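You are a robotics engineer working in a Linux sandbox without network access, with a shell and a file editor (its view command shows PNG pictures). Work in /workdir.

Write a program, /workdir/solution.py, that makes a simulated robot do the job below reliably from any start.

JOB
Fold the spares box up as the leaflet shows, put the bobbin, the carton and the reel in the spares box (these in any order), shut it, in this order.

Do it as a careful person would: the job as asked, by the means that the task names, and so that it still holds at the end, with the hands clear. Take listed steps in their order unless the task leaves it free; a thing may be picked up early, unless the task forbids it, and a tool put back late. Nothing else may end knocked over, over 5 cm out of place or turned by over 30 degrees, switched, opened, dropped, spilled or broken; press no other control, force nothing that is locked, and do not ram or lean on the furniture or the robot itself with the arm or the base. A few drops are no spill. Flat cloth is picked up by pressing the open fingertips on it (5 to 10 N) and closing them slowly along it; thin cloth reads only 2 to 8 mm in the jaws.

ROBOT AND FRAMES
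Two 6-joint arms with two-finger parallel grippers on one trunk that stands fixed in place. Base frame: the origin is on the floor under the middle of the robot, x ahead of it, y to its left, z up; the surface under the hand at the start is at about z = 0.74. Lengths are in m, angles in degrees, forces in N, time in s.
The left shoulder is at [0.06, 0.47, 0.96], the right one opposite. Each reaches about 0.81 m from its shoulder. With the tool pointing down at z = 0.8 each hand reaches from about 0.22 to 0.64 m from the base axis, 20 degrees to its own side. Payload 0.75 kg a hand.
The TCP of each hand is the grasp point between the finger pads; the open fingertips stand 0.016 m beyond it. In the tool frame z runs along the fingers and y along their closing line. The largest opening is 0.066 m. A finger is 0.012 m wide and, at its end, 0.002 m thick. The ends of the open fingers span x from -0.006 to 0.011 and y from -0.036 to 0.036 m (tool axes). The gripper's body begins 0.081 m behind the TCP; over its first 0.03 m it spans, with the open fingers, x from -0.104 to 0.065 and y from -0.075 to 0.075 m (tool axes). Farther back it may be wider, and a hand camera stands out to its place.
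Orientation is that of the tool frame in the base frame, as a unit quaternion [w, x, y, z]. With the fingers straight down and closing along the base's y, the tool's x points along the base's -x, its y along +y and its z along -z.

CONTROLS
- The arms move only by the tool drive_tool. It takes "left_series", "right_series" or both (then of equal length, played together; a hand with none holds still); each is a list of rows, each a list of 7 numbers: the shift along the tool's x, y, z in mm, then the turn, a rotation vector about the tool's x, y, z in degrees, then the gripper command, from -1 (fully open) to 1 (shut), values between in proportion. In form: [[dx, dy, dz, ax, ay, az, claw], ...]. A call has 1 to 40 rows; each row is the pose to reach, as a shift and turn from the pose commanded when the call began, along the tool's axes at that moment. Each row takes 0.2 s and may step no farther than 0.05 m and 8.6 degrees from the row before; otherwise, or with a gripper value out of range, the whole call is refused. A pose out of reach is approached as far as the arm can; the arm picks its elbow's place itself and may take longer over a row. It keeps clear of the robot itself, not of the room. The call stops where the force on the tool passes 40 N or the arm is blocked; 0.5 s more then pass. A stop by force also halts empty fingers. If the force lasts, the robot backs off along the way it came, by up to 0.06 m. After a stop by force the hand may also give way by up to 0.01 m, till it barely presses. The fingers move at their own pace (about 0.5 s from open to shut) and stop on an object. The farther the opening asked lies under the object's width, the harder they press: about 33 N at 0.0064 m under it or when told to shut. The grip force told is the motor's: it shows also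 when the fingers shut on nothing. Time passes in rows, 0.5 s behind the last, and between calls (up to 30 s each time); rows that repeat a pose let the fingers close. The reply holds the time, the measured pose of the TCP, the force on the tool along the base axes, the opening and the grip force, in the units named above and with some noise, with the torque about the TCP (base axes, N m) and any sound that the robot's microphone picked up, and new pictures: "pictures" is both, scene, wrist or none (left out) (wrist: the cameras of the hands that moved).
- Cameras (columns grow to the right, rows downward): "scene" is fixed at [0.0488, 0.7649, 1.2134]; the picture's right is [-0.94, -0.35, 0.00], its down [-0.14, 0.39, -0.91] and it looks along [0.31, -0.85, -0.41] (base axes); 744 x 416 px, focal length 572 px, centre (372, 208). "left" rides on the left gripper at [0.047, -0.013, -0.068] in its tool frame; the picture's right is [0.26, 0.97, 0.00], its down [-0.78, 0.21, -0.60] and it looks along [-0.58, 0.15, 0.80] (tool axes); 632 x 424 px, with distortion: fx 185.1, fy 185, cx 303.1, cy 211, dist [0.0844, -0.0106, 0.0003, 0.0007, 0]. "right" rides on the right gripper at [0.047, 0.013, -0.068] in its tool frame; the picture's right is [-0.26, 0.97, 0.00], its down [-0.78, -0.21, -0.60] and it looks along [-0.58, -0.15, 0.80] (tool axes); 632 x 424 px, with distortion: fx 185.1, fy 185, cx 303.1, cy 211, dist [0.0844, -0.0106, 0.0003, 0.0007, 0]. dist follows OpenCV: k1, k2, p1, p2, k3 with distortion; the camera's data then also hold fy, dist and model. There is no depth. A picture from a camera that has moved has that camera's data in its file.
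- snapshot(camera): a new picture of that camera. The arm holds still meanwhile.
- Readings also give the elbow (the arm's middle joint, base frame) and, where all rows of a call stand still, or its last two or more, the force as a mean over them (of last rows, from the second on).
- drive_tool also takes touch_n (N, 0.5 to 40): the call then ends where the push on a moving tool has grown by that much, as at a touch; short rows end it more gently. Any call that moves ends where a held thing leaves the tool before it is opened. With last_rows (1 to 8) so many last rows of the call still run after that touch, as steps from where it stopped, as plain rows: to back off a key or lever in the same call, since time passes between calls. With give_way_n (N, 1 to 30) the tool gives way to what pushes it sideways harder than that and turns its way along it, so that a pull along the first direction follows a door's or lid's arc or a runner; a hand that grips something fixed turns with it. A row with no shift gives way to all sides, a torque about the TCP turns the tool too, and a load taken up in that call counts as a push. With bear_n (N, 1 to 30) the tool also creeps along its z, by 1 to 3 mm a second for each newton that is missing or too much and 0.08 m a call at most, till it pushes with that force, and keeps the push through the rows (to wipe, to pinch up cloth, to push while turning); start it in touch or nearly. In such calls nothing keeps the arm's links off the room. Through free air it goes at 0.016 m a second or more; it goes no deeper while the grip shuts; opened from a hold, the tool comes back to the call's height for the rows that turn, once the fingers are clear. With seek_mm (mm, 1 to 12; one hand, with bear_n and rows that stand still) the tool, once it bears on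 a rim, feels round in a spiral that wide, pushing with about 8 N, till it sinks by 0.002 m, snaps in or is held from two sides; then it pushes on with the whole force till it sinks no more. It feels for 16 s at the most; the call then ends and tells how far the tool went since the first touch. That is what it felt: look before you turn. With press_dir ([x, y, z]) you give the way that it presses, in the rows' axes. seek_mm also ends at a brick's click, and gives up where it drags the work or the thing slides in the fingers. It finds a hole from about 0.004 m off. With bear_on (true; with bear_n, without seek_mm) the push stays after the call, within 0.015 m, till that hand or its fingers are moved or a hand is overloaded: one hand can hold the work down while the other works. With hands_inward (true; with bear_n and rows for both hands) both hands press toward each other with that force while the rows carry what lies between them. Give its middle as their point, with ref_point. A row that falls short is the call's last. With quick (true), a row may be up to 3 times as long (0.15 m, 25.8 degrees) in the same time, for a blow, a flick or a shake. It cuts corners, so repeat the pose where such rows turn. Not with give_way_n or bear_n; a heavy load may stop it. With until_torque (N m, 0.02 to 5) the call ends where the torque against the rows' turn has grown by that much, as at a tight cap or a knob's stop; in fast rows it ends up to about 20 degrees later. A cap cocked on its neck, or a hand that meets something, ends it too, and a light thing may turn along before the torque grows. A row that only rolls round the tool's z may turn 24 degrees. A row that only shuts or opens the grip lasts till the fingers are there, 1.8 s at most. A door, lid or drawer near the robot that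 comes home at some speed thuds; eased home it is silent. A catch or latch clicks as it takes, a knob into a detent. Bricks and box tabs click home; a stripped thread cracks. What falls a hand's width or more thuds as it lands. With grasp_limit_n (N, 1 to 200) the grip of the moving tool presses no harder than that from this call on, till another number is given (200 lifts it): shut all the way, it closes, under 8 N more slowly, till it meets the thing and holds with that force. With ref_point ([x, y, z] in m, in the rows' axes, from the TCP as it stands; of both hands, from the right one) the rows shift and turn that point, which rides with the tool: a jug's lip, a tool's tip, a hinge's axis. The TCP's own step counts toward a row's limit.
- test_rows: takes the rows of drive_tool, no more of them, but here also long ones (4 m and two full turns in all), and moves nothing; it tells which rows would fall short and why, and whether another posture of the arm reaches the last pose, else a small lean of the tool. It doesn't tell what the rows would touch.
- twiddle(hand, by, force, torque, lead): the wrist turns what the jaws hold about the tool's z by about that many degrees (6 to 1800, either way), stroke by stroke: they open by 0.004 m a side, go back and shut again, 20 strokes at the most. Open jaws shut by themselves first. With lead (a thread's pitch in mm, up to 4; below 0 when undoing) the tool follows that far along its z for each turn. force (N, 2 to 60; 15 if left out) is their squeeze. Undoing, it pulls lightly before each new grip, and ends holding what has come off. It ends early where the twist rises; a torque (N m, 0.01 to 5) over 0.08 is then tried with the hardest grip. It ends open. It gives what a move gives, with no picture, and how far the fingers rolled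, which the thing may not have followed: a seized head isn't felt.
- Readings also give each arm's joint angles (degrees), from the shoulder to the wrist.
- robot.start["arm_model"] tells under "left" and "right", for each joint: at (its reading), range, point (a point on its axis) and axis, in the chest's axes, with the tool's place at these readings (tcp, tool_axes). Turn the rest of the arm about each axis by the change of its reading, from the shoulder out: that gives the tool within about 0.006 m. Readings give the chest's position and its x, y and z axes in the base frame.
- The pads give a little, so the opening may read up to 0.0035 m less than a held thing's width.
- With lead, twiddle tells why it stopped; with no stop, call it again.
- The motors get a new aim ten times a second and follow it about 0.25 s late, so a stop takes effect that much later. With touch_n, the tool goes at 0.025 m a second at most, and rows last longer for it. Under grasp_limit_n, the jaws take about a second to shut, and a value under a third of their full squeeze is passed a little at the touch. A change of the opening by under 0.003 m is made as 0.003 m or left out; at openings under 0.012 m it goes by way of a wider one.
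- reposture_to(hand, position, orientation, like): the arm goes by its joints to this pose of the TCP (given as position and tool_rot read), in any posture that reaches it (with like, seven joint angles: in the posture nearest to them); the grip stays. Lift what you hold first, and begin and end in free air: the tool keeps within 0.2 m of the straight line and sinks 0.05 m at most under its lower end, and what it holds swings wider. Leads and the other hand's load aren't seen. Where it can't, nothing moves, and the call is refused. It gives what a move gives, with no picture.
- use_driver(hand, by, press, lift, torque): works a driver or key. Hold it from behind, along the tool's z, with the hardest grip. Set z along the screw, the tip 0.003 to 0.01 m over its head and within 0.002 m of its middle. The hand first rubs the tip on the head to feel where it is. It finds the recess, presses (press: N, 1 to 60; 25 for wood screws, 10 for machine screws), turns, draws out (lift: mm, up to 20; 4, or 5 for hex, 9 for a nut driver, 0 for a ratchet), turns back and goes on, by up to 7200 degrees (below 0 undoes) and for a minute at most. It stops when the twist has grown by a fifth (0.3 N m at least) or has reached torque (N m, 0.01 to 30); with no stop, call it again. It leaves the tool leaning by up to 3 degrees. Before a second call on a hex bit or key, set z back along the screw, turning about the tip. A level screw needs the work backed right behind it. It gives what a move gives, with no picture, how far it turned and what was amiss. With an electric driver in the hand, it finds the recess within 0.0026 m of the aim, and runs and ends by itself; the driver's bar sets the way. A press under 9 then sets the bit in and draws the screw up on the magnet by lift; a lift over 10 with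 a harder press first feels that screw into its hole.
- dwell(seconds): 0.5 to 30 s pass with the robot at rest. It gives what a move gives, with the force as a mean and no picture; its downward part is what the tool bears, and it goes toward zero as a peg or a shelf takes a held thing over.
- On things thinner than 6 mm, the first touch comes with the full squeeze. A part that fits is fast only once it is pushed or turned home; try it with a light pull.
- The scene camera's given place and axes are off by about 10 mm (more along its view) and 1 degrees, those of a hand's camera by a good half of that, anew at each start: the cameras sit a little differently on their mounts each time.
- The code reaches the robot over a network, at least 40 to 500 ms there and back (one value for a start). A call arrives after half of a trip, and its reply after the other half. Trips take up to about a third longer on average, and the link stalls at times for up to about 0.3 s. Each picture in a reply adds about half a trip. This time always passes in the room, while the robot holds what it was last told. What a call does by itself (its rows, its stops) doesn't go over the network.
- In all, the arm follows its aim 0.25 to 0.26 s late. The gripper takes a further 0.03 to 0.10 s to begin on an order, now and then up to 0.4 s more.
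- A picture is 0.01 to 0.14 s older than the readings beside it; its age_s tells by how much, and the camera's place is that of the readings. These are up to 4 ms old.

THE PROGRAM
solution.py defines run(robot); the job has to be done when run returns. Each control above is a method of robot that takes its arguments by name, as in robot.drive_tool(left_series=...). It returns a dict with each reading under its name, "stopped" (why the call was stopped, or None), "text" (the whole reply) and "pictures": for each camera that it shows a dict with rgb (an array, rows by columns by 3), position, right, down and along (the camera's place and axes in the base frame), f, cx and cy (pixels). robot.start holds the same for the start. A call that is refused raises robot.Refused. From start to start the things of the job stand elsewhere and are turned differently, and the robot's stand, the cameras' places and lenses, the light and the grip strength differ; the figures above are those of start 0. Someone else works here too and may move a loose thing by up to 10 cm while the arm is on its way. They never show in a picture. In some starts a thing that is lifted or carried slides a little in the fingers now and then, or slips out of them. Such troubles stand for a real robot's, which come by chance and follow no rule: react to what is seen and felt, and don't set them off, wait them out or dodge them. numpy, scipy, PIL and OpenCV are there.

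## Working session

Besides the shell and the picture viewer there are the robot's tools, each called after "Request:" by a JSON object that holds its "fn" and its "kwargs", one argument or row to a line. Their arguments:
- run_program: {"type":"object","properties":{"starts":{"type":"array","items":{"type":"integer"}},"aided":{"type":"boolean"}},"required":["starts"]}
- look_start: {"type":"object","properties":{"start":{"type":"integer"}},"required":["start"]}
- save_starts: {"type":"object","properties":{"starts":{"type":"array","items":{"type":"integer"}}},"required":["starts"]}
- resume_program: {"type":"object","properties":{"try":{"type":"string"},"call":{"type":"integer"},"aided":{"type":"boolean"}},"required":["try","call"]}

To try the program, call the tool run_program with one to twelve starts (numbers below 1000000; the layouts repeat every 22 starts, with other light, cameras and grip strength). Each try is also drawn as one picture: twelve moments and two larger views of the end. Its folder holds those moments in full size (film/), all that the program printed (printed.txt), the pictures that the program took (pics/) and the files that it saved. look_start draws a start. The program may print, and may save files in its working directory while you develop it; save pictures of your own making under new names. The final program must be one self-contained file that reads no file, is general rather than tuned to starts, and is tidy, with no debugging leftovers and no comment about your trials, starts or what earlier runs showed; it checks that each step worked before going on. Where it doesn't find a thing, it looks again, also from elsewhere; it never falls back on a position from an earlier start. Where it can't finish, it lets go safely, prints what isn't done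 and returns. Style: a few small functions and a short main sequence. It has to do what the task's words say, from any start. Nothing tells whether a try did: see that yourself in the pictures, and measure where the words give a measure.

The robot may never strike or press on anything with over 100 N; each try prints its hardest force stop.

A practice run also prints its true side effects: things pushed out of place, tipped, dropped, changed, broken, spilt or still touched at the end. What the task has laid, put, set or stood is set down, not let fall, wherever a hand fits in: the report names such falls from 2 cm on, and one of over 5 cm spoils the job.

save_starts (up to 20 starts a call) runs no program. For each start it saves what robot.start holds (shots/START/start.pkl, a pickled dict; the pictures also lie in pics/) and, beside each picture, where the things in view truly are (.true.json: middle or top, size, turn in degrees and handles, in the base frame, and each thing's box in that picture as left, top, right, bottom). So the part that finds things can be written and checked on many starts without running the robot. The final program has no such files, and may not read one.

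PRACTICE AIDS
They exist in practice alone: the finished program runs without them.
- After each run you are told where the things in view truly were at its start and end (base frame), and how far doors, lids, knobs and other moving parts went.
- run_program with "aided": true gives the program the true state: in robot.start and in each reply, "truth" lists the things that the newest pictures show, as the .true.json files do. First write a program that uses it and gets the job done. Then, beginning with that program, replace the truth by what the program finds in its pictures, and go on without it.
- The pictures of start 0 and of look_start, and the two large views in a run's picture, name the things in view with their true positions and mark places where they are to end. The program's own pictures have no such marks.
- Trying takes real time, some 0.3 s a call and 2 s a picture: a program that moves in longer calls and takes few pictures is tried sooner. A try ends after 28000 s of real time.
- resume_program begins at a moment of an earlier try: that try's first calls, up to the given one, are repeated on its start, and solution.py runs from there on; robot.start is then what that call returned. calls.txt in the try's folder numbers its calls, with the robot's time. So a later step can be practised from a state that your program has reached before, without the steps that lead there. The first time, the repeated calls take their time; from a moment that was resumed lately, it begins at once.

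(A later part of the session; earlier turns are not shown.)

```bash
cd /workdir && ls && wc -l src/*.py dev/*.py && cat b && cat src/a_head.py src/b_arm.py
```

```text
b
dev
last
mk
pics
runs
sheet.py
shots
solution.py
src
start0
v
    39 src/a_head.py
   135 src/b_arm.py
    89 src/c_box.py
   221 src/d_view.py
    54 src/d_z_things.py
    96 src/e_rig.py
    74 src/f_look.py
   116 src/g_spot.py
   197 src/h_fold.py
    25 src/j_shut.py
    51 dev/arm2.py
    47 dev/base.py
    98 dev/d.py
    13 dev/e1.py
    15 dev/e10.py
    17 dev/e11.py
    12 dev/e12.py
    21 dev/e13.py
    15 dev/e14.py
    42 dev/e15.py
    68 dev/e16.py
    56 dev/e17.py
    30 dev/e18.py
    18 dev/e2.py
    27 dev/e3.py
    26 dev/e4.py
    17 dev/e5.py
    42 dev/e6.py
     9 dev/e7.py
    18 dev/e8.py
    11 dev/e9.py
    15 dev/f1.py
    16 dev/fing.py
    54 dev/fit0.py
    57 dev/fit1.py
    22 dev/fit2.py
    24 dev/fit3.py
    25 dev/geo.py
    76 dev/h.py
    34 dev/kin.py
    27 dev/m2.py
     8 dev/main0.py
    62 dev/mock.py
   157 dev/ops.py
     6 dev/q5.py
    14 dev/rect.py
    10 dev/t1.py
    22 dev/t10.py
     4 dev/t11.py
     9 dev/t12.py
     8 dev/t13.py
     5 dev/t14.py
    14 dev/t2.py
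    37 dev/t3.py
    10 dev/t4.py
    16 dev/t5.py
    27 dev/t6.py
    11 dev/t7.py
    11 dev/t8.py
    31 dev/t9.py
    11 dev/tops.py
    36 dev/v0.py
  2558 total
#!/bin/bash
cd /workdir; python3 - "$@" <<'P'
import sys,glob,ast
fs=sorted(glob.glob('src/*.py'))+sys.argv[1:]
s='\n\n\n'.join(open(f).read().strip('\n') for f in fs)+'\n'; ast.parse(s); open('solution.py','w').write(s)
P
import itertools
import re

import cv2
import numpy as np
from scipy.optimize import least_squares
from scipy.spatial.transform import Rotation

X, Y, Z = np.eye(3)
LEFT, RIGHT = 1, -1
NAME = {LEFT: "left", RIGHT: "right"}
BENCH = 740.0
WIDE = 66.0


class Trouble(Exception):
    """A step did not work."""


def turn(vector):
    return Rotation.from_rotvec(vector, degrees=True).as_matrix()


def turn_of(matrix):
    return Rotation.from_matrix(matrix).as_rotvec(degrees=True)


def unit(vector):
    return np.asarray(vector, float) / np.linalg.norm(vector)


def cos(degrees):
    return np.cos(np.radians(degrees))


def sin(degrees):
    return np.sin(np.radians(degrees))


class Arm:
    """One arm: its kinematics, and rows that allow for its soft joints. Lengths in mm."""

    JOINTS = [0, 1, 3, 4, 5, 6]
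    LAG = np.array([0.2, 1.0, 0.55, 0.35, 0.25, 0.35])
    SAG = np.array([0, 0.35, 0, 0, 0.2, 0])
    STIFFNESS = np.array([170, 250, 390, 70, 170, 15.0]) * 1000

    def __init__(self, side, start):
        self.name = NAME[side]
        model, chest = start["arm_model"][self.name], np.array(start["chest position"])
        self.zero = np.array(model["at"])[self.JOINTS]
        self.range = np.array(model["range"])[self.JOINTS]
        self.points = (np.array(model["point"])[self.JOINTS] + chest) * 1000
        self.axes = np.array([unit(a) for a in np.array(model["axis"])[self.JOINTS]])
        self.tcp = (np.array(model["tcp"]) + chest) * 1000
        self.frame = turn(turn_of(np.array(model["tool_axes"]).T))
        self.errors = self.offsets, self.footing, self.mount = np.zeros((3, 6))
        self.heading = np.zeros(6)
        self.gap = WIDE
        self.read(start)
        self.command = self.told
        self.relax()

    def forward(self, joints):
        """Place, axes and Jacobian of the tool."""
        R, t, points, axes = np.eye(3), np.zeros(3), [], []
        for point, axis, step in zip(self.points, self.axes, turn(self.axes * (joints - self.zero)[:, None])):
            points.append(R @ point + t)
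            axes.append(R @ axis)
            R, t = R @ step, R @ (point - step @ point) + t
        p = R @ self.tcp + t
        return p, R @ self.frame, np.vstack([np.cross(axes, p - points).T, np.transpose(axes)])

    def inverse(self, p, R, joints):
        """Joint angles near the given ones for this pose, and whether they reach it."""
        joints, weight = np.array(joints, float), np.repeat([1, 200], 3)
        for _ in range(40):
            here, axes, J = self.forward(joints)
            miss = np.r_[p - here, np.radians(turn_of(R @ axes.T))] * weight
            if np.abs(miss).max() < 0.02:
                break
            J = J * weight[:, None]
            step = np.degrees(np.linalg.solve(J.T @ J + np.eye(6), J.T @ miss))
            joints += step * min(1, 15 / np.abs(step).max())
        free = np.all(joints > self.range[:, 0] + 3) and np.all(joints < self.range[:, 1] - 3)
        return joints, np.abs(miss).max() < 0.3 and free and joints[2] > 25

    def read(self, reply):
        w, x, y, z = reply[self.name + "_tool_rot"]
        self.told = np.array(reply[self.name + "_position"]) * 1000, Rotation.from_quat([x, y, z, w]).as_matrix()
        self.joints = self.inverse(*self.told, np.array(reply[self.name + "_joint angles"])[self.JOINTS])[0]
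        self.width = reply[self.name + "_gripper_width"] * 1000

    def relax(self):
        """Plans on from where the arm has got to."""
        self.aim, self.force = self.joints + self.offsets, np.zeros(3)

    def correct(self, errors):
        """Takes over how far the joints, the arm's footing and the camera's mount are off."""
        self.aim = self.aim + errors[0] - self.offsets
        self.errors = self.offsets, self.footing, self.mount = errors

    def true(self, joints, footing):
        p, R, _ = self.forward(joints)
        tilt = turn(footing[3:])
        return tilt @ (p - self.points[1]) + self.points[1] + footing[:3], tilt @ R

    def pose(self):
        return self.true(self.joints + self.offsets, self.footing)

    def aimed(self):
        return self.true(self.aim, self.footing)

    def posture(self, p, R):
        """The natural joint angles for a pose."""
        wrist = p - 200 * R[:, 2] - self.points[1]
        for roll in (0, -110, 110):
            joints = self.inverse(p, R, [np.degrees(np.arctan2(wrist[1], wrist[0])), 30, 80, 0, 70, roll])[0]
            joints[3:] = (joints[3:] + 180) % 360 - 180
            if joints[4] < 0:
                joints[3:] = (joints[3:] * [1, -1, 1] + [0, 180, 0]) % 360 - 180
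            joints, ok = self.inverse(p, R, joints)
            if ok:
                return joints
        raise Trouble(f"a pose is out of the {self.name} arm's reach")

    def line(self, joints, p, R, count=1, pace=25):
        """Joint angles along a straight line to a pose."""
        here, axes, _ = self.forward(joints)
        angle, steps = turn_of(axes.T @ R), []
        count = int(np.ceil(max(count, np.linalg.norm(p - here) / pace, np.linalg.norm(angle) / 7) - 1e-3))
        for share in np.arange(1, count + 1) / count:
            joints, ok = self.inverse(here + (p - here) * share, axes @ turn(angle * share), joints)
            if not ok:
                raise Trouble(f"a path is out of the {self.name} arm's reach")
            steps.append(joints)
        return steps

    def swing(self, joints, p, R, count):
        """Joint angles along an even swing of the joints to a pose."""
        goal = self.posture(p, R)
        probe = [self.forward(between)[:2] for between in np.linspace(joints, goal, 9)]
        count = max(count, *(8 * max(np.linalg.norm(b[0] - a[0]) / 40, np.linalg.norm(turn_of(a[1].T @ b[1])) / 7.3)
                             for a, b in zip(probe, probe[1:])))
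        return np.linspace(joints, goal, int(np.ceil(count)) + 1)[1:]

    def plan(self, path, pace, swing):
        """Commanded poses and gaps that take the true tool through waypoints (place, axes, gap, force)."""
        commands, level = [], turn(-self.footing[3:])
        for p, R, gap, force in path:
            p, R = level @ (p - self.points[1] - self.footing[:3]) + self.points[1], level @ R
            count = max(np.linalg.norm(force - self.force) / 6, abs(gap - self.gap) / 20, 1)
            steps = self.swing(self.aim, p, R, count) if swing else self.line(self.aim, p, R, count, pace)
            for done, joints in enumerate(steps, 1):
                share = done / len(steps)
                self.heading = np.clip(self.heading + (joints - self.aim) / 0.3, -1, 1)
                self.aim = joints
                torque = self.forward(joints)[2][:3].T @ (self.force + (force - self.force) * share)
                lead = self.LAG * self.heading - self.SAG + np.degrees(torque / self.STIFFNESS)
                place, axes, _ = self.forward(joints - self.offsets + lead)
                before = commands[-1] if commands else self.command
                shift, angle = place - before[0], turn_of(before[1].T @ axes)
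                parts = int(max(np.linalg.norm(shift) / 49, np.linalg.norm(angle) / 8.5)) + 1
                for part in np.arange(1, parts + 1) / parts:
                    commands.append((before[0] + shift * part, before[1] @ turn(angle * part), self.gap + (gap - self.gap) * share))
            self.gap, self.force = gap, force
        return commands

    def rows(self, commands):
        p0, R0 = self.command
        self.command = commands[-1][:2]
        return [np.r_[R0.T @ (p - p0), turn_of(R0.T @ R), np.clip(1 - 2 * gap / WIDE, -1, 1)].tolist() for p, R, gap in commands]
```

```bash
cd /workdir && cat src/c_box.py src/e_rig.py src/f_look.py
```

```text
def blank():
    """The panels of the flat blank: parent, direction from the hinge and outline, which begins on the hinge.

    The box's own frame has its origin in the middle of the floor, u toward the lid and v to the left.
    """
    def whole(*half):
        return [*half, *((u, -v) for u, v in half[::-1])]

    table = {
        "floor": (None, X, whole((-66.4, 76.3), (66.6, 76.3))),
        "front wall": ("floor", -X, whole((-66.4, 77.5), (-112, 77.5))),
        "wall top": ("front wall", -X, whole((-112, 73.5), (-118.5, 73.5))),
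        "inner wall": ("wall top", -X, whole((-118.5, 73.4), (-161.2, 70.6))),
        "back wall": ("floor", X, whole((66.6, 76.4), (112, 76.4))),
        "lid": ("back wall", X, whole((112, 72.6), (235, 72.6))),
        "flap": ("lid", X, whole((235, 67.7), (271.7, 55.4))),
    }
    for s, name in NAME.items():
        for part, parent, out, outline in (
                (" side", "floor", Y, [(-63.2, 76.3), (63.2, 76.3), (63.2, 121.3), (-63.2, 121.3)]),
                (" front ear", name + " side", -X, [(-63.2, 79.9), (-121.9, 79.7), (-121.9, 109.2), (-102, 119.3), (-63.2, 119.3)]),
                (" back ear", name + " side", X, [(63.2, 79.9), (115.6, 79.9), (115.6, 109.6), (95.3, 119.6), (63.2, 119.6)]),
                (" wing", "lid", Y, [(117.8, 72), (119.3, 79), (125, 87.9), (138.3, 98.6), (158.2, 109), (213.9, 109), (228.4, 72)]),
                (" tab", "inner wall", -X, [(-161.2, 25.5), (-164.2, 26), (-164.2, 59.8), (-161.2, 60.2)])):
            table[name + part] = parent, out * [1, s, 1], [(u, s * v) for u, v in outline]
    return table


class Panel:
    """A panel's hinge, and points along both rims of its board."""

    def __init__(self, parent, out, outline):
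        self.parent, self.axis, self.pivot = parent, np.cross(out, Z), np.array([*outline[0], 1.5])
        corners = np.array(outline, float)
        rim = np.vstack([np.linspace(a, b, int(np.linalg.norm(b - a) / 10) + 1, endpoint=False)
                         for a, b in zip(corners, np.roll(corners, -1, 0))])
        self.points = np.vstack([np.c_[rim, np.full(len(rim), z)] for z in (0.0, 3.0)])


PANELS = {name: Panel(*entry) for name, entry in blank().items()}
HINGES = [name for name in PANELS if name != "floor" and "tab" not in name]


class Box:
    """Where the box lies, and how far each of its creases is folded."""

    def __init__(self, place, axes, angles):
        self.place, self.axes, self.angles = np.array(place, float), axes, dict(angles)

    @staticmethod
    def lying(x, y, yaw, angles=()):
        return Box([x, y, BENCH], turn(Z * yaw), angles)

    @property
    def spot(self):
        """Its x, y and turn on the bench."""
        return np.r_[self.place[:2], turn_of(self.axes)[2]]

    def folded(self, angles):
        return Box(self.place, self.axes, {**self.angles, **angles})

    def changed(self, step):
        """The box after a shift, a turn and a change of each hinge's angle."""
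        angles = {name: self.angles.get(name, 0) + change for name, change in zip(HINGES, step[6:])}
        return Box(self.place + step[:3], turn(step[3:6]) @ self.axes, angles)

    def frames(self):
        frames = {None: (self.axes, self.place)}
        folds = turn([panel.axis * self.angles.get(name, 0) for name, panel in PANELS.items()])
        for (name, panel), fold in zip(PANELS.items(), folds):
            R, t = frames[panel.parent]
            frames[name] = R @ fold, t + R @ (panel.pivot - fold @ panel.pivot)
        return frames

    def solids(self):
        frames = self.frames()
        return {name: panel.points @ frames[name][0].T + frames[name][1] for name, panel in PANELS.items()}

    def motions(self, name, points, frames):
        """How points of a panel move with each number of a step."""
        motions = np.zeros((len(points), 6 + len(HINGES), 3))
        motions[:, :3] = np.eye(3)
        motions[:, 3:6] = np.radians(np.cross(np.eye(3), (points - self.place)[:, None]))
        while name:
            panel, (R, t) = PANELS[name], frames[name]
            if name in HINGES:
                motions[:, 6 + HINGES.index(name)] = np.radians(np.cross(R @ panel.axis, points - R @ panel.pivot - t))
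            name = panel.parent
        return motions
def lean(side, inward, ahead=0, camera=-X):
    """Tool axes with the fingers leaning toward the box's middle and ahead, and the camera on the given side."""
    z = turn(Y * -ahead) @ [0, -side * sin(inward), -cos(inward)]
    x = unit(camera - z * (camera @ z))
    return np.column_stack([x, np.cross(z, x), z])


def shifted(waypoint, shift):
    return (waypoint[0] + shift, *waypoint[1:])


class Rig:
    """The robot's two arms and cameras, and what is known of the box and the items."""

    def __init__(self, robot):
        self.robot = robot
        self.arms = {side: Arm(side, robot.start) for side in NAME}
        self.box = Box.lying(330, 0, 0)
        self.items, self.bench, self.heard = {}, {}, ""

    @property
    def near(self):
        """The side of the arm that is nearer to the box."""
        return LEFT if self.box.place[1] > 0 else RIGHT

    def at(self, tip, R, gap, finger=0, force=(0, 0, 0)):
        """A waypoint for a fingertip (finger 1 or -1) or the point between both, given in the box's frame."""
        R = self.box.axes @ R
        return self.box.place + self.box.axes @ tip - R @ [0, finger * gap / 2, 16], R, gap, self.box.axes @ force

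    def note(self, reply):
        self.heard += " ".join(re.findall("heard.*", reply["text"]))
        for arm in self.arms.values():
            arm.read(reply)

    def move(self, paths, pace=25, hold=0, swing=False):
        """Takes one hand or both through waypoints, at so many mm a row."""
        plans = {side: self.arms[side].plan(path, pace, swing) for side, path in paths.items()}
        count = max(map(len, plans.values())) + hold
        plans = {side: plan + plan[-1:] * (count - len(plan)) for side, plan in plans.items()}
        done = 0
        while done < count:
            reply = self.robot.drive_tool(**{NAME[side] + "_series": self.arms[side].rows(plan[done:done + 40])
                                             for side, plan in plans.items()})
            self.note(reply)
            why = reply["stopped"] or ("a pose is out of reach" if "out of reach" in reply["text"] else "")
            if not why:
                done += 40
                continue
            for arm in self.arms.values():
                arm.command = arm.told
            if "held thing" not in why:
                raise Trouble(why)
            done += int(re.search(r"row (\d+)", why).group(1))

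    def wait(self, seconds):
        self.note(self.robot.dwell(seconds=seconds))

    def fly(self, goals, height=70, hold=0):
        """Takes off any push and lifts the fingertips to this height, then swings the arms to their goals."""
        lifts = {}
        for side in goals:
            arm = self.arms[side]
            p, R = arm.aimed()
            rise = BENCH + height - p[2] - 16 * R[2, 2] + abs(R[2, 1]) * arm.gap / 2
            if rise > 3:
                steps = (0, 2, rise) if arm.force.any() else (rise,)
                lifts[side] = [(p + Z * step, R, arm.gap, np.zeros(3)) for step in steps]
        if lifts:
            self.move(lifts, pace=30)
        self.move({side: [goal] for side, goal in goals.items()}, swing=True, hold=hold)

    def park(self, sides=NAME):
        """Takes the hands up beside the box, from where they see it."""
        self.fly({s: self.at((10, s * 130, 110), lean(s, 25, -10), WIDE) for s in sides}, hold=1)

    def let_go(self):
        """Opens what is gripped and draws each low hand back the way its fingers point."""
        for side, arm in self.arms.items():
            arm.relax()
            p, R = arm.aimed()
            gap = min(WIDE, arm.width + 16) if arm.width > 1 else 0
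            arm.gap = arm.width
            if p[2] < BENCH + 115:
                try:
                    self.move({side: [(p - R[:, 2] * back, R, gap, np.zeros(3)) for back in (0, 50)]}, pace=12)
                except Trouble:
                    arm.relax()

    def views(self, sides=NAME):
        views = [View(self.robot.snapshot(camera=NAME[side])["pictures"][NAME[side]], self.arms[side]) for side in sides]
        for side, view in zip(sides, views):
            if side not in self.bench:
                self.bench[side] = view.bench_colour()
            view.balance(self.bench[side])
        return views
def survey(rig):
    """Looks at the flat blank from all round, to find it and the items and to calibrate the arms."""
    def look_from(u, v, z, inward, ahead, toward):
        rig.fly({s: rig.at((u, s * v, z), lean(s, inward, ahead, toward * [1, s, 1]), WIDE) for s in NAME}, hold=1)
        return rig.views()

    rig.box = Box.lying(330, 0, 0)
    views = look_from(30, 140, 200, 10, 0, -X)
    box = search(views, rig.box)
    rig.box = Box.lying(np.clip(box.place[0], 300, 340), np.clip(box.place[1], -40, 40), 0)
    for pose in ((20, 105, 150, 35, -12, -X), (70, 120, 150, 15, 28, -X), (50, 130, 95, 38, -10, Y),
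                 (-10, 150, 160, 0, 10, Y), (10, 110, 160, 20, -15, X)):
        views += look_from(*pose)
    rig.box, agree = calibrate(views, box)
    if not agree:
        raise Trouble("the views of the flat box do not agree")
    note_items(rig, views)


def note_items(rig, views):
    for name in SIZES:
        found = find_item(views, name)
        if found:
            rig.items[name] = found


def track(rig, views, expected):
    """Brings the box up to date from these views; expected has the creases that may have changed much."""
    box = refold(views, rig.box, expected)
    doubt = np.r_[8, 8, 0, 0, 0, 3, [8 if name in expected else 4 if name in box.angles and box.angles[name] > 5 else 0.5
                                    for name in HINGES]]
    box, count, _ = fit(views, box, doubt)
    other = search(views, box)
    if other is not box:
        doubt[:6] *= 3
        other, support, _ = fit(views, refold(views, other, expected), doubt, (36, 28, 20, 14, 9, 6, 4, 3, 3))
        if support > count:
            box, count = other, support
    if count < 30:
        raise Trouble("the box is not seen")
    rig.box = box


def look(rig, sides=NAME, expected={}):
    """A look just before touching the box. If it is no longer where it was, the step has to begin again."""
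    before = rig.box.spot
    track(rig, rig.views(sides), expected)
    if np.any(np.abs(rig.box.spot - before) > (15, 15, 7)):
        raise Trouble("the box has moved")


def check(rig, wanted={}):
    """Draws both hands back and sees that creases stand as wanted (least, usual, most). Gives the views."""
    rig.park()
    views = rig.views()
    track(rig, views, {name: usual for name, (_, usual, _) in wanted.items()})
    for name, (least, _, most) in wanted.items():
        if not least <= rig.box.angles[name] <= most:
            raise Trouble(f"the {name} stands at {rig.box.angles[name]:.0f} degrees")
    return views


def achieve(rig, step, *details, tries=4):
    """Does a step, and does it again after a fresh look where it goes wrong."""
    for attempt in range(tries):
        try:
            if attempt and rig.bench:
                check(rig)
            return step(rig, *details)
        except Trouble as why:
            reason = f"{' '.join(map(str, (step.__name__, *details)))}: {why}"
            print("Went wrong:", reason)
            rig.let_go()
    raise Trouble(reason)
```

```bash
cd /workdir && cat src/g_spot.py src/h_fold.py src/j_shut.py
```

```text
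def item_cloud(rig, names):
    return np.vstack([np.full((1, 3), 1e4)] + [item_points(name) @ rig.items[name][1].T + rig.items[name][0]
                                                for name in names if name in rig.items])


def room(items, box, u0, u1, v0, v1):
    """How far the items are from a patch of the bench, given in the box's frame."""
    return Block(box.place, box.axes, (u0, min(v0, v1), -99), (u1, max(v0, v1), 99)).distance(items).min()


def edge_room(items, box, side, places, v):
    """The room for a finger outside an edge of the box, and the best of these places along it."""
    return max(((min(room(items, box, u - 12, u + 12, side * v, side * (v + 42)), 12), u) for u in places), key=lambda pair: pair[0])


def room_for_sides(items, box):
    return min(room(items, box, -122, 116, -121, 121), room(items, box, 140, 220, -109, 109),
               *(edge_room(items, box, side, SIDE_PLACES, 121)[0] for side in NAME), 12)


def room_for_wings(items, box):
    return min(room(items, box, 140, 220, -109, 109), room(items, box, 272, 300, -45, 45),
               *(edge_room(items, box, side, WING_PLACES, 109)[0] for side in NAME), 12)


def room_for_front(items, box):
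    return min(room(items, box, -142, -118, 0, 150 if box.place[1] > 0 else -150), 12)


def room_for_lid(items, box):
    """Room to reach under the lid, and to pick up what lies beside the box or behind it."""
    return min(room(items, box, 150, 180, 0, 115 if box.place[1] > 0 else -115), 12) + min(room(items, box, -70, 330, -80, 80), 70) / 5


def choose_spot(rig, xs, need=lambda items, box: 0):
    """A place for the box, as near the robot's middle and as straight as the items allow."""
    def score(spot):
        box = Box.lying(*spot)
        body = min(room(items, box, -164, 272, -78, 78), room(items, box, -68, 68, -100, 100), 12)
        return body + need(items, box) - 0.05 * abs(abs(spot[1]) - 25) - 0.15 * abs(spot[2]) - 0.01 * abs(spot[1] - rig.box.place[1])

    items = item_cloud(rig, SIZES)
    return np.array(max(itertools.product(xs, range(-75, 76, 10), range(-10, 11, 5)), key=score), float)


def way_to(rig, spot, waypoints):
    """Both hands' paths as they go along with the box to a spot."""
    start, paths = rig.box.spot, {side: [] for side in NAME}
    for between in np.linspace(start, spot, int(np.max(np.abs(spot - start) / (10, 10, 3))) + 2)[1:]:
        rig.box = Box.lying(*between, rig.box.angles)
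        for side in NAME:
            paths[side].append(waypoints(side))
    return paths


def arrived(rig, spot):
    return np.all(np.abs(rig.box.spot - spot) < (8, 8, 4))


def slide_out(rig):
    """Slides the flat blank under two fingertips to where it can be folded."""
    def tip(side, z, press=0):
        return rig.at((30, side * 58, z), lean(side, 30), 0, force=Z * -press)

    spot = choose_spot(rig, (310, 320, 330), room_for_sides)
    for _ in range(3):
        rig.fly({s: tip(s, 60) for s in NAME})
        look(rig)
        rig.move({s: [tip(s, 8), tip(s, 3), tip(s, 3, 10)] for s in NAME}, hold=1)
        paths = way_to(rig, spot, lambda s: tip(s, 3, 10))
        rig.move({s: path + [tip(s, 3, press) for press in (10, 7, 4, 2, 0)] for s, path in paths.items()})
        note_items(rig, check(rig))
        if arrived(rig, spot):
            return
    raise Trouble("the blank does not follow the fingers")


def wall(rig, side, gap, z=24, v=76.3, ahead=0, tilt=0, press=0):
    """A waypoint for gripping a side wall, with the box tilted about its front or back edge."""
    pivot, T = np.array([66.5 * np.sign(tilt), 0, 1.5]), turn(Y * tilt)
    return rig.at(pivot + T @ ([35, side * v, z] - pivot), T @ lean(side, 0, ahead), gap, force=Z * -press)


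def grip_walls(rig, ahead=0):
    v = 76.3 + 30 * np.mean([cos(rig.box.angles[name + " side"]) for name in NAME.values()])
    rig.fly({s: wall(rig, s, 44, 72, v, ahead) for s in NAME})
    look(rig)
    rig.move({s: [wall(rig, s, 44, 60, v, ahead), wall(rig, s, 44, 24, v, ahead), wall(rig, s, 0, ahead=ahead)] for s in NAME}, hold=1)
    if not all(0.8 < arm.width < 6 for arm in rig.arms.values()):
        raise Trouble("the side walls are not in the fingers")


def carry(rig, spot, ahead=0):
    rig.move(way_to(rig, spot, lambda side: wall(rig, side, 0, ahead=ahead)), hold=1)


def rock(rig, angle, seconds, ahead=0):
    """Tilts the box by its side walls, so that the bench folds the flat panel behind that edge."""
    tilts = np.linspace(0, angle, int(abs(angle) / 6) + 2)
    rig.move({s: [wall(rig, s, 0, ahead=ahead, tilt=tilt) for tilt in tilts[1:]] for s in NAME}, hold=1)
    rig.wait(seconds)
    rig.move({s: [wall(rig, s, 0, ahead=ahead, tilt=tilt) for tilt in tilts[-2::-1]] + [wall(rig, s, 0, 22, ahead=ahead)] for s in NAME})


def release_walls(rig, sides=NAME, ahead=0):
    rig.move({s: [wall(rig, s, gap, z, v, ahead) for gap, z, v in ((0, 24, 76.3), (32, 24, 78), (32, 72, 80))] for s in sides})


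def move_box(rig, xs, need):
    spot = choose_spot(rig, xs, need)
    grip_walls(rig)
    carry(rig, spot)
    release_walls(rig)
    note_items(rig, check(rig))
    if not arrived(rig, spot):
        raise Trouble("the box did not come along")
SIDE_PLACES = (0, 18, -18, 35, -35)
WING_PLACES = (182, 165, 203)


def pin(rig, side, u, v, inward, ahead, other):
    """Holds the card down with one hand, and brings the other to a waypoint."""
    def tip(z, press=0):
        return rig.at((u, side * v, z), lean(side, inward, ahead), 0, force=Z * -press)

    rig.fly({side: tip(70), -side: other})
    look(rig)
    rig.move({side: [tip(10), tip(3), tip(3, 18)]}, hold=1)
    look(rig, [-side])


def behind(rig, hinge, out, R):
    """Waypoints for the finger outside a panel: its distance from the hinge, its height, and its push and lift."""
    finger = np.sign(R[:, 1] @ out)
    return lambda gap, d, z, push=0, lift=0: rig.at(hinge + out * d + Z * z, R, gap, finger, Z * lift - out * push)


def arc(finger, gap, radius, angle, push=0):
    """The waypoint behind a panel that stands at this angle."""
    return finger(gap, radius * cos(angle) + 2 * sin(angle), 1.5 + radius * sin(angle) - 2 * cos(angle),
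                  push * sin(angle), push * cos(angle))


def lift_edge(rig, side, finger, gap, r):
    """Raises a flat panel a little by rubbing its edge upward, then gets under it and stands it up."""
    path = [(r + 8, 9), (r + 8, 0), (r + 8, 0, 0, -6), (r, 0, 4, -6), (r, 0, 12, -3)]
    rig.move({side: [finger(gap, *point) for point in path]})
    path = [(r * cos(a), 0.85 * r * sin(a), 12 * share, 2 * share) for a, share in ((15, 1.15), (30, 1), (45, 0.6))]
    rig.move({side: [finger(gap, *point) for point in path + [(r + 10, 0.8 * r)]]})
    path = [(r + 8, 8), (r + 6, 2), (r - 2, 2, 4)] + [(r * cos(a), 0.78 * r * sin(a), 5, 2) for a in (20, 35, 50, 65)]
    rig.move({side: [finger(gap, *point) for point in path]})


def fold_side(rig, side):
    u = edge_room(item_cloud(rig, SIZES), rig.box, side, SIDE_PLACES, 121)[1]
    finger = behind(rig, np.array([u, side * 76.3, 0]), side * Y, lean(side, 42))
    pin(rig, -side, u / 2, 25, 28, 0, finger(WIDE, 53, 70))
    lift_edge(rig, side, finger, WIDE, 45)
    rig.move({side: [arc(finger, WIDE, 33, angle, 2) for angle in range(75, 136, 15)]})
    rig.wait(15)
    rig.move({side: [arc(finger, WIDE, 33, angle) for angle in range(120, 50, -15)]})
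    check(rig, {NAME[side] + " side": (68, 81, 100)})


def fold_ears(rig, side):
    """Takes each ear of a side wall by its faces and swings it well inward."""
    def ear(end, angle, gap, z=25, out=0):
        along = np.array([end * cos(angle), -side * sin(angle), 0])
        z_axis, x_axis = along * sin(13) - Z * cos(13), -along * cos(13) - Z * sin(13)
        return rig.at([end * 63.2, side * (76.3 + out), z] + 45 * along, np.column_stack([x_axis, np.cross(z_axis, x_axis), z_axis]), gap)

    wanted = {NAME[side] + " back ear": (66, 88, 115), NAME[side] + " front ear": (66, 83, 100)}
    for name, end, seconds in zip(wanted, (1, -1), (8, 0.5)):
        angle = rig.box.angles.get(name, 0)
        if angle >= wanted[name][0]:
            continue
        if rig.arms[-side].force.any():
            rig.fly({side: ear(end, angle, 54, 70, 6)})
        else:
            pin(rig, -side, 160, 60, 35, 10, ear(end, angle, 54, 70, 6))
        rig.move({side: [ear(end, angle, 54, 60, 6), ear(end, angle, 54, 25, 6), ear(end, angle, 0)]}, hold=1)
        rig.move({side: [ear(end, a, 0) for a in np.linspace(angle, 158, 24)[1:]]})
        rig.wait(seconds)
        rig.move({side: [ear(end, a, 0) for a in np.linspace(158, 100, 9)[1:]] + [ear(end, 90, 30), ear(end, 90, 30, 70)]})
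        look(rig, [side], {name: wanted[name][1]})
    check(rig, wanted)


def fold_flap(rig):
    """Folds the flap short of square, so that it will rub on the front wall and hold the lid."""
    side = rig.near
    finger = behind(rig, np.array([235, side * 22, 0]), X, lean(side, 35, -7, side * Y))
    pin(rig, -side, 155, -18, 36, 18, finger(46, 45, 70))
    lift_edge(rig, side, finger, 46, 36.7)
    rig.move({side: [arc(finger, 46, 26, angle, 3) for angle in (80, 95, 110, 125)]}, hold=3)
    rig.move({side: [arc(finger, 46, 26, angle) for angle in (105, 85, 65)] + [finger(46, 30, 30)]})
    check(rig, {"flap": (52, 68, 90)})


def fold_wing(rig, side):
    """Folds a wing flat onto the lid, so that it springs back to lean a little inward."""
    u = edge_room(item_cloud(rig, SIZES), rig.box, side, WING_PLACES, 109)[1]
    finger, over = (behind(rig, np.array([u, side * 72, 0]), side * Y, R) for R in (lean(side, 40, 6), lean(side, 34, 10)))
    pin(rig, -side, u, 14, 24, 10, finger(WIDE, 45, 70))
    lift_edge(rig, side, finger, WIDE, 37)
    way = ((80, 46), (90, 44), (110, 40), (130, 32), (150, 28), (165, 26))
    rig.move({side: [arc(over, gap, 26.6, angle, 3) for angle, gap in way] + [over(26, -26.6, 6, 0, -10)]}, hold=1)
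    rig.wait(3)
    rig.move({side: [over(26, -26.6, 6)] + [arc(over, gap, 26.6, angle) for angle, gap in way[-2::-1]]})
    check(rig, {NAME[side] + " wing": (90, 100, 125)})


def raise_front(rig, side):
    """Reaches under the front wall from the side and creases it upright."""
    def finger(u, v, z):
        return rig.at((u, side * v, z), turn(Z * -side * 10) @ lean(side, 53), WIDE, side)

    def under(angle, v):
        return finger(-66.4 - 68 * cos(angle) - 12 * sin(angle), v, 2 + (68 - 12 * cos(angle)) * sin(angle))

    rig.fly({side: finger(-130, 97, 70)})
    look(rig, [side], {"front wall": 20})
    rig.move({side: [finger(-130, 92, 8), finger(-130, 88, 3), finger(-130, 64, 4)]})
    rig.move({side: [under(angle, 60) for angle in (15, 30, 45)] + [under(angle, 55) for angle in (60, 75, 86)]}, hold=5)
    rig.move({side: [under(angle, 55) for angle in (70, 55, 40)] + [finger(-135, 100, 55), finger(-100, 130, 80)]})


def roll_front(rig, side):
    """Pushes the front wall up, rolls its inner wall over the ears, pinches both together and presses the tabs home."""
    def finger(u, z, gap, ahead=20, press=0):
        R = lean(side, 15, ahead, side * Y)
        return rig.at((u, side * 38, z), R, gap, np.sign(R[0, 1]), Z * -press)

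    rig.fly({side: finger(-120, 120, 0, 12)}, height=120)
    for pace, hold, points in (
            (12, 0, [(-150, 100, 0, 12), (-150, 54, 0, 12), (-122, 70, 0), (-100, 80, 20), (-72, 84, 40)]),
            (10, 0, [(-48, 79, 52), (-36, 66, 56)]),
            (8, 1, [(-29, 52, 56), (-27, 46, 46, 20, 3)]),
            (8, 1, [(-27, 36, 45, 15, 4), (-30, 26, 42, 10, 4)]),
            (8, 1, [(-35, 18, 37, 4, 4), (-40, 11, 32, 0, 4)]),
            (8, 3, [(-52, 9, 17, 0), (-63.4, 9, 0, 0)]),
            (25, 0, [(-48, 9, 30, 0), (-48, 70, 30, 0)])):
        rig.move({side: [finger(*point) for point in points]}, pace, hold)
    seat = [rig.at((-62, side * 20, z), lean(side, 20), 0, force=Z * -press) for z, press in ((75, 0), (52, 0), (48, 14))]
    rig.fly({side: seat[0]})
    rig.move({side: seat[1:]}, hold=2)


def fold_front(rig):
    spot = choose_spot(rig, (366,), room_for_front)
    grip_walls(rig)
    carry(rig, spot)
    rock(rig, -52, 0.5)
    side = rig.near
    release_walls(rig, [side])
    rig.move({-side: [wall(rig, -side, 0, 22, press=5)]})
    raise_front(rig, side)
    roll_front(rig, side)
    rig.park([side])
    release_walls(rig, [-side])
    note_items(rig, check(rig, {"front wall": (80, 89, 100), "wall top": (60, 84, 115), "inner wall": (65, 96, 120)}))


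def crease_back(rig):
    """Tilts the box backward, so that the back wall stays raised enough to reach under the lid."""
    spots = choose_spot(rig, (268,)), choose_spot(rig, (360,), room_for_lid)
    grip_walls(rig, 30)
    carry(rig, spots[0], 30)
    rock(rig, 66, 10, 30)
    carry(rig, spots[1], 30)
    release_walls(rig, ahead=30)
    note_items(rig, check(rig, {"back wall": (20, 30, 70)}))


def lid_finger(rig, side, u, v, z, inward=32, ahead=0, force=(0, 0, 0)):
    return rig.at((u, side * v, z), lean(side, inward, ahead), 0, force=force)


def raise_lid(rig):
    """With the front wall held, pushes the back wall upright and creases the lid forward."""
    def grip(gap, back=0, press=0):
        R = lean(-side, 30, 0, -side * Y)
        return rig.at([-63.2, -side * 42, 28] - R[:, 2] * back, R, gap, force=Z * -press)

    def push(pace, *points):
        rig.move({side: [lid_finger(rig, side, *point) for point in points]}, pace)

    side = rig.near
    rig.fly({-side: grip(36, 50), side: lid_finger(rig, side, 160, 125, 65, 45)})
    look(rig)
    rig.move({-side: [grip(36, 40), grip(36), grip(0), grip(0, 0, 4)], side: [lid_finger(rig, side, 165, 100, 22, 45)]}, hold=1)
    if not 5 < rig.arms[-side].width < 12:
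        raise Trouble("the front wall is not in the fingers")
    push(12, (165, 58, 16, 45))
    push(7, (141, 58, 23, 45), (131, 58, 43, 45, -3), (115, 58, 61, 44, -10), (95, 55, 73, 42, -18),
         (74, 50, 78, 40, -25), (66, 47, 79, 38, -22), (57, 45, 77, 36, -15), (47, 45, 71, 33, -5))
    rig.wait(10)
    push(12, (57, 45, 77, 36, -15), (80, 47, 76, 38, -25), (125, 50, 72, 40, -25), (140, 125, 80, 45, -20))
    rig.move({-side: [grip(0), grip(26), grip(26, 50)]})
    check(rig, {"back wall": (40, 52, 80), "lid": (10, 25, 45)})


def fold_box(rig):
    achieve(rig, slide_out)
    for step in (fold_side, fold_ears):
        for side in NAME:
            achieve(rig, step, side)
    achieve(rig, move_box, (255, 265, 275), room_for_wings)
    achieve(rig, fold_flap)
    for side in NAME:
        achieve(rig, fold_wing, side)
    for step in (fold_front, crease_back, raise_lid):
        achieve(rig, step)
def shut(rig):
    """Swings the lid down while the other hand holds the front wall and, leaning over it, guides the flap in."""
    def guide(u, z, ahead, press=0):
        return rig.at((u, -side * 20, z), lean(-side, 8, ahead), 0, force=(press / 6, 0, -press))

    def lid(u, z, inward=32, ahead=0, press=0):
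        return lid_finger(rig, side, u, 35, z, inward, ahead, (-2 if press else 0, 0, -press))

    side = rig.near
    rig.fly({-side: guide(-75, 85, 35), side: lid_finger(rig, side, 140, 125, 85, 45, -20)})
    look(rig)
    rig.move({-side: [guide(-62, 62, 35), guide(-62, 58, 35), guide(-62, 52, 35, 16)],
              side: [lid_finger(rig, side, 135, 50, 78, 40, -25), lid(120, 82, 36, -25)]}, hold=1)
    for point in ((97, 82, 36, -25), (72, 84, 36, -25), (50, 84, 34, -15), (39, 77, 32, -5)):
        rig.move({side: [lid(*point)]}, pace=8)
    for pace, (u, z, press), holder in ((8, (37, 74.5, 0), (-61, 51, 22)), (8, (36, 73, 0), (-61, 50, 10)), (4, (32, 67, 3), (-61, 50, 13)),
                                        (4, (30, 62, 5), (-61, 51, 22)), (4, (28, 57, 7), (-62, 52, 32))):
        rig.move({side: [lid(u, z, press=press)], -side: [guide(*holder, 16)]}, pace)
    rig.move({-side: [guide(-64, 53, 32), guide(-75, 62, 32), guide(-75, 85, 25), guide(-40, 85, 20)]})
    rig.move({side: [lid(26, 50, press=6)], -side: [guide(-40, 55, 20), guide(-40, 51, 20, 10)]}, pace=6, hold=4)
    rig.wait(5)
    rig.move({side: [lid(26, 50), lid(26, 90)]}, pace=10)
    rig.move({-side: [guide(-40, 51, 20), guide(-40, 90, 20)]}, pace=10)
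    rig.wait(5)
    check(rig, {"back wall": (80, 87, 95), "lid": (86, 95, 102), "flap": (60, 85, 110)})
```

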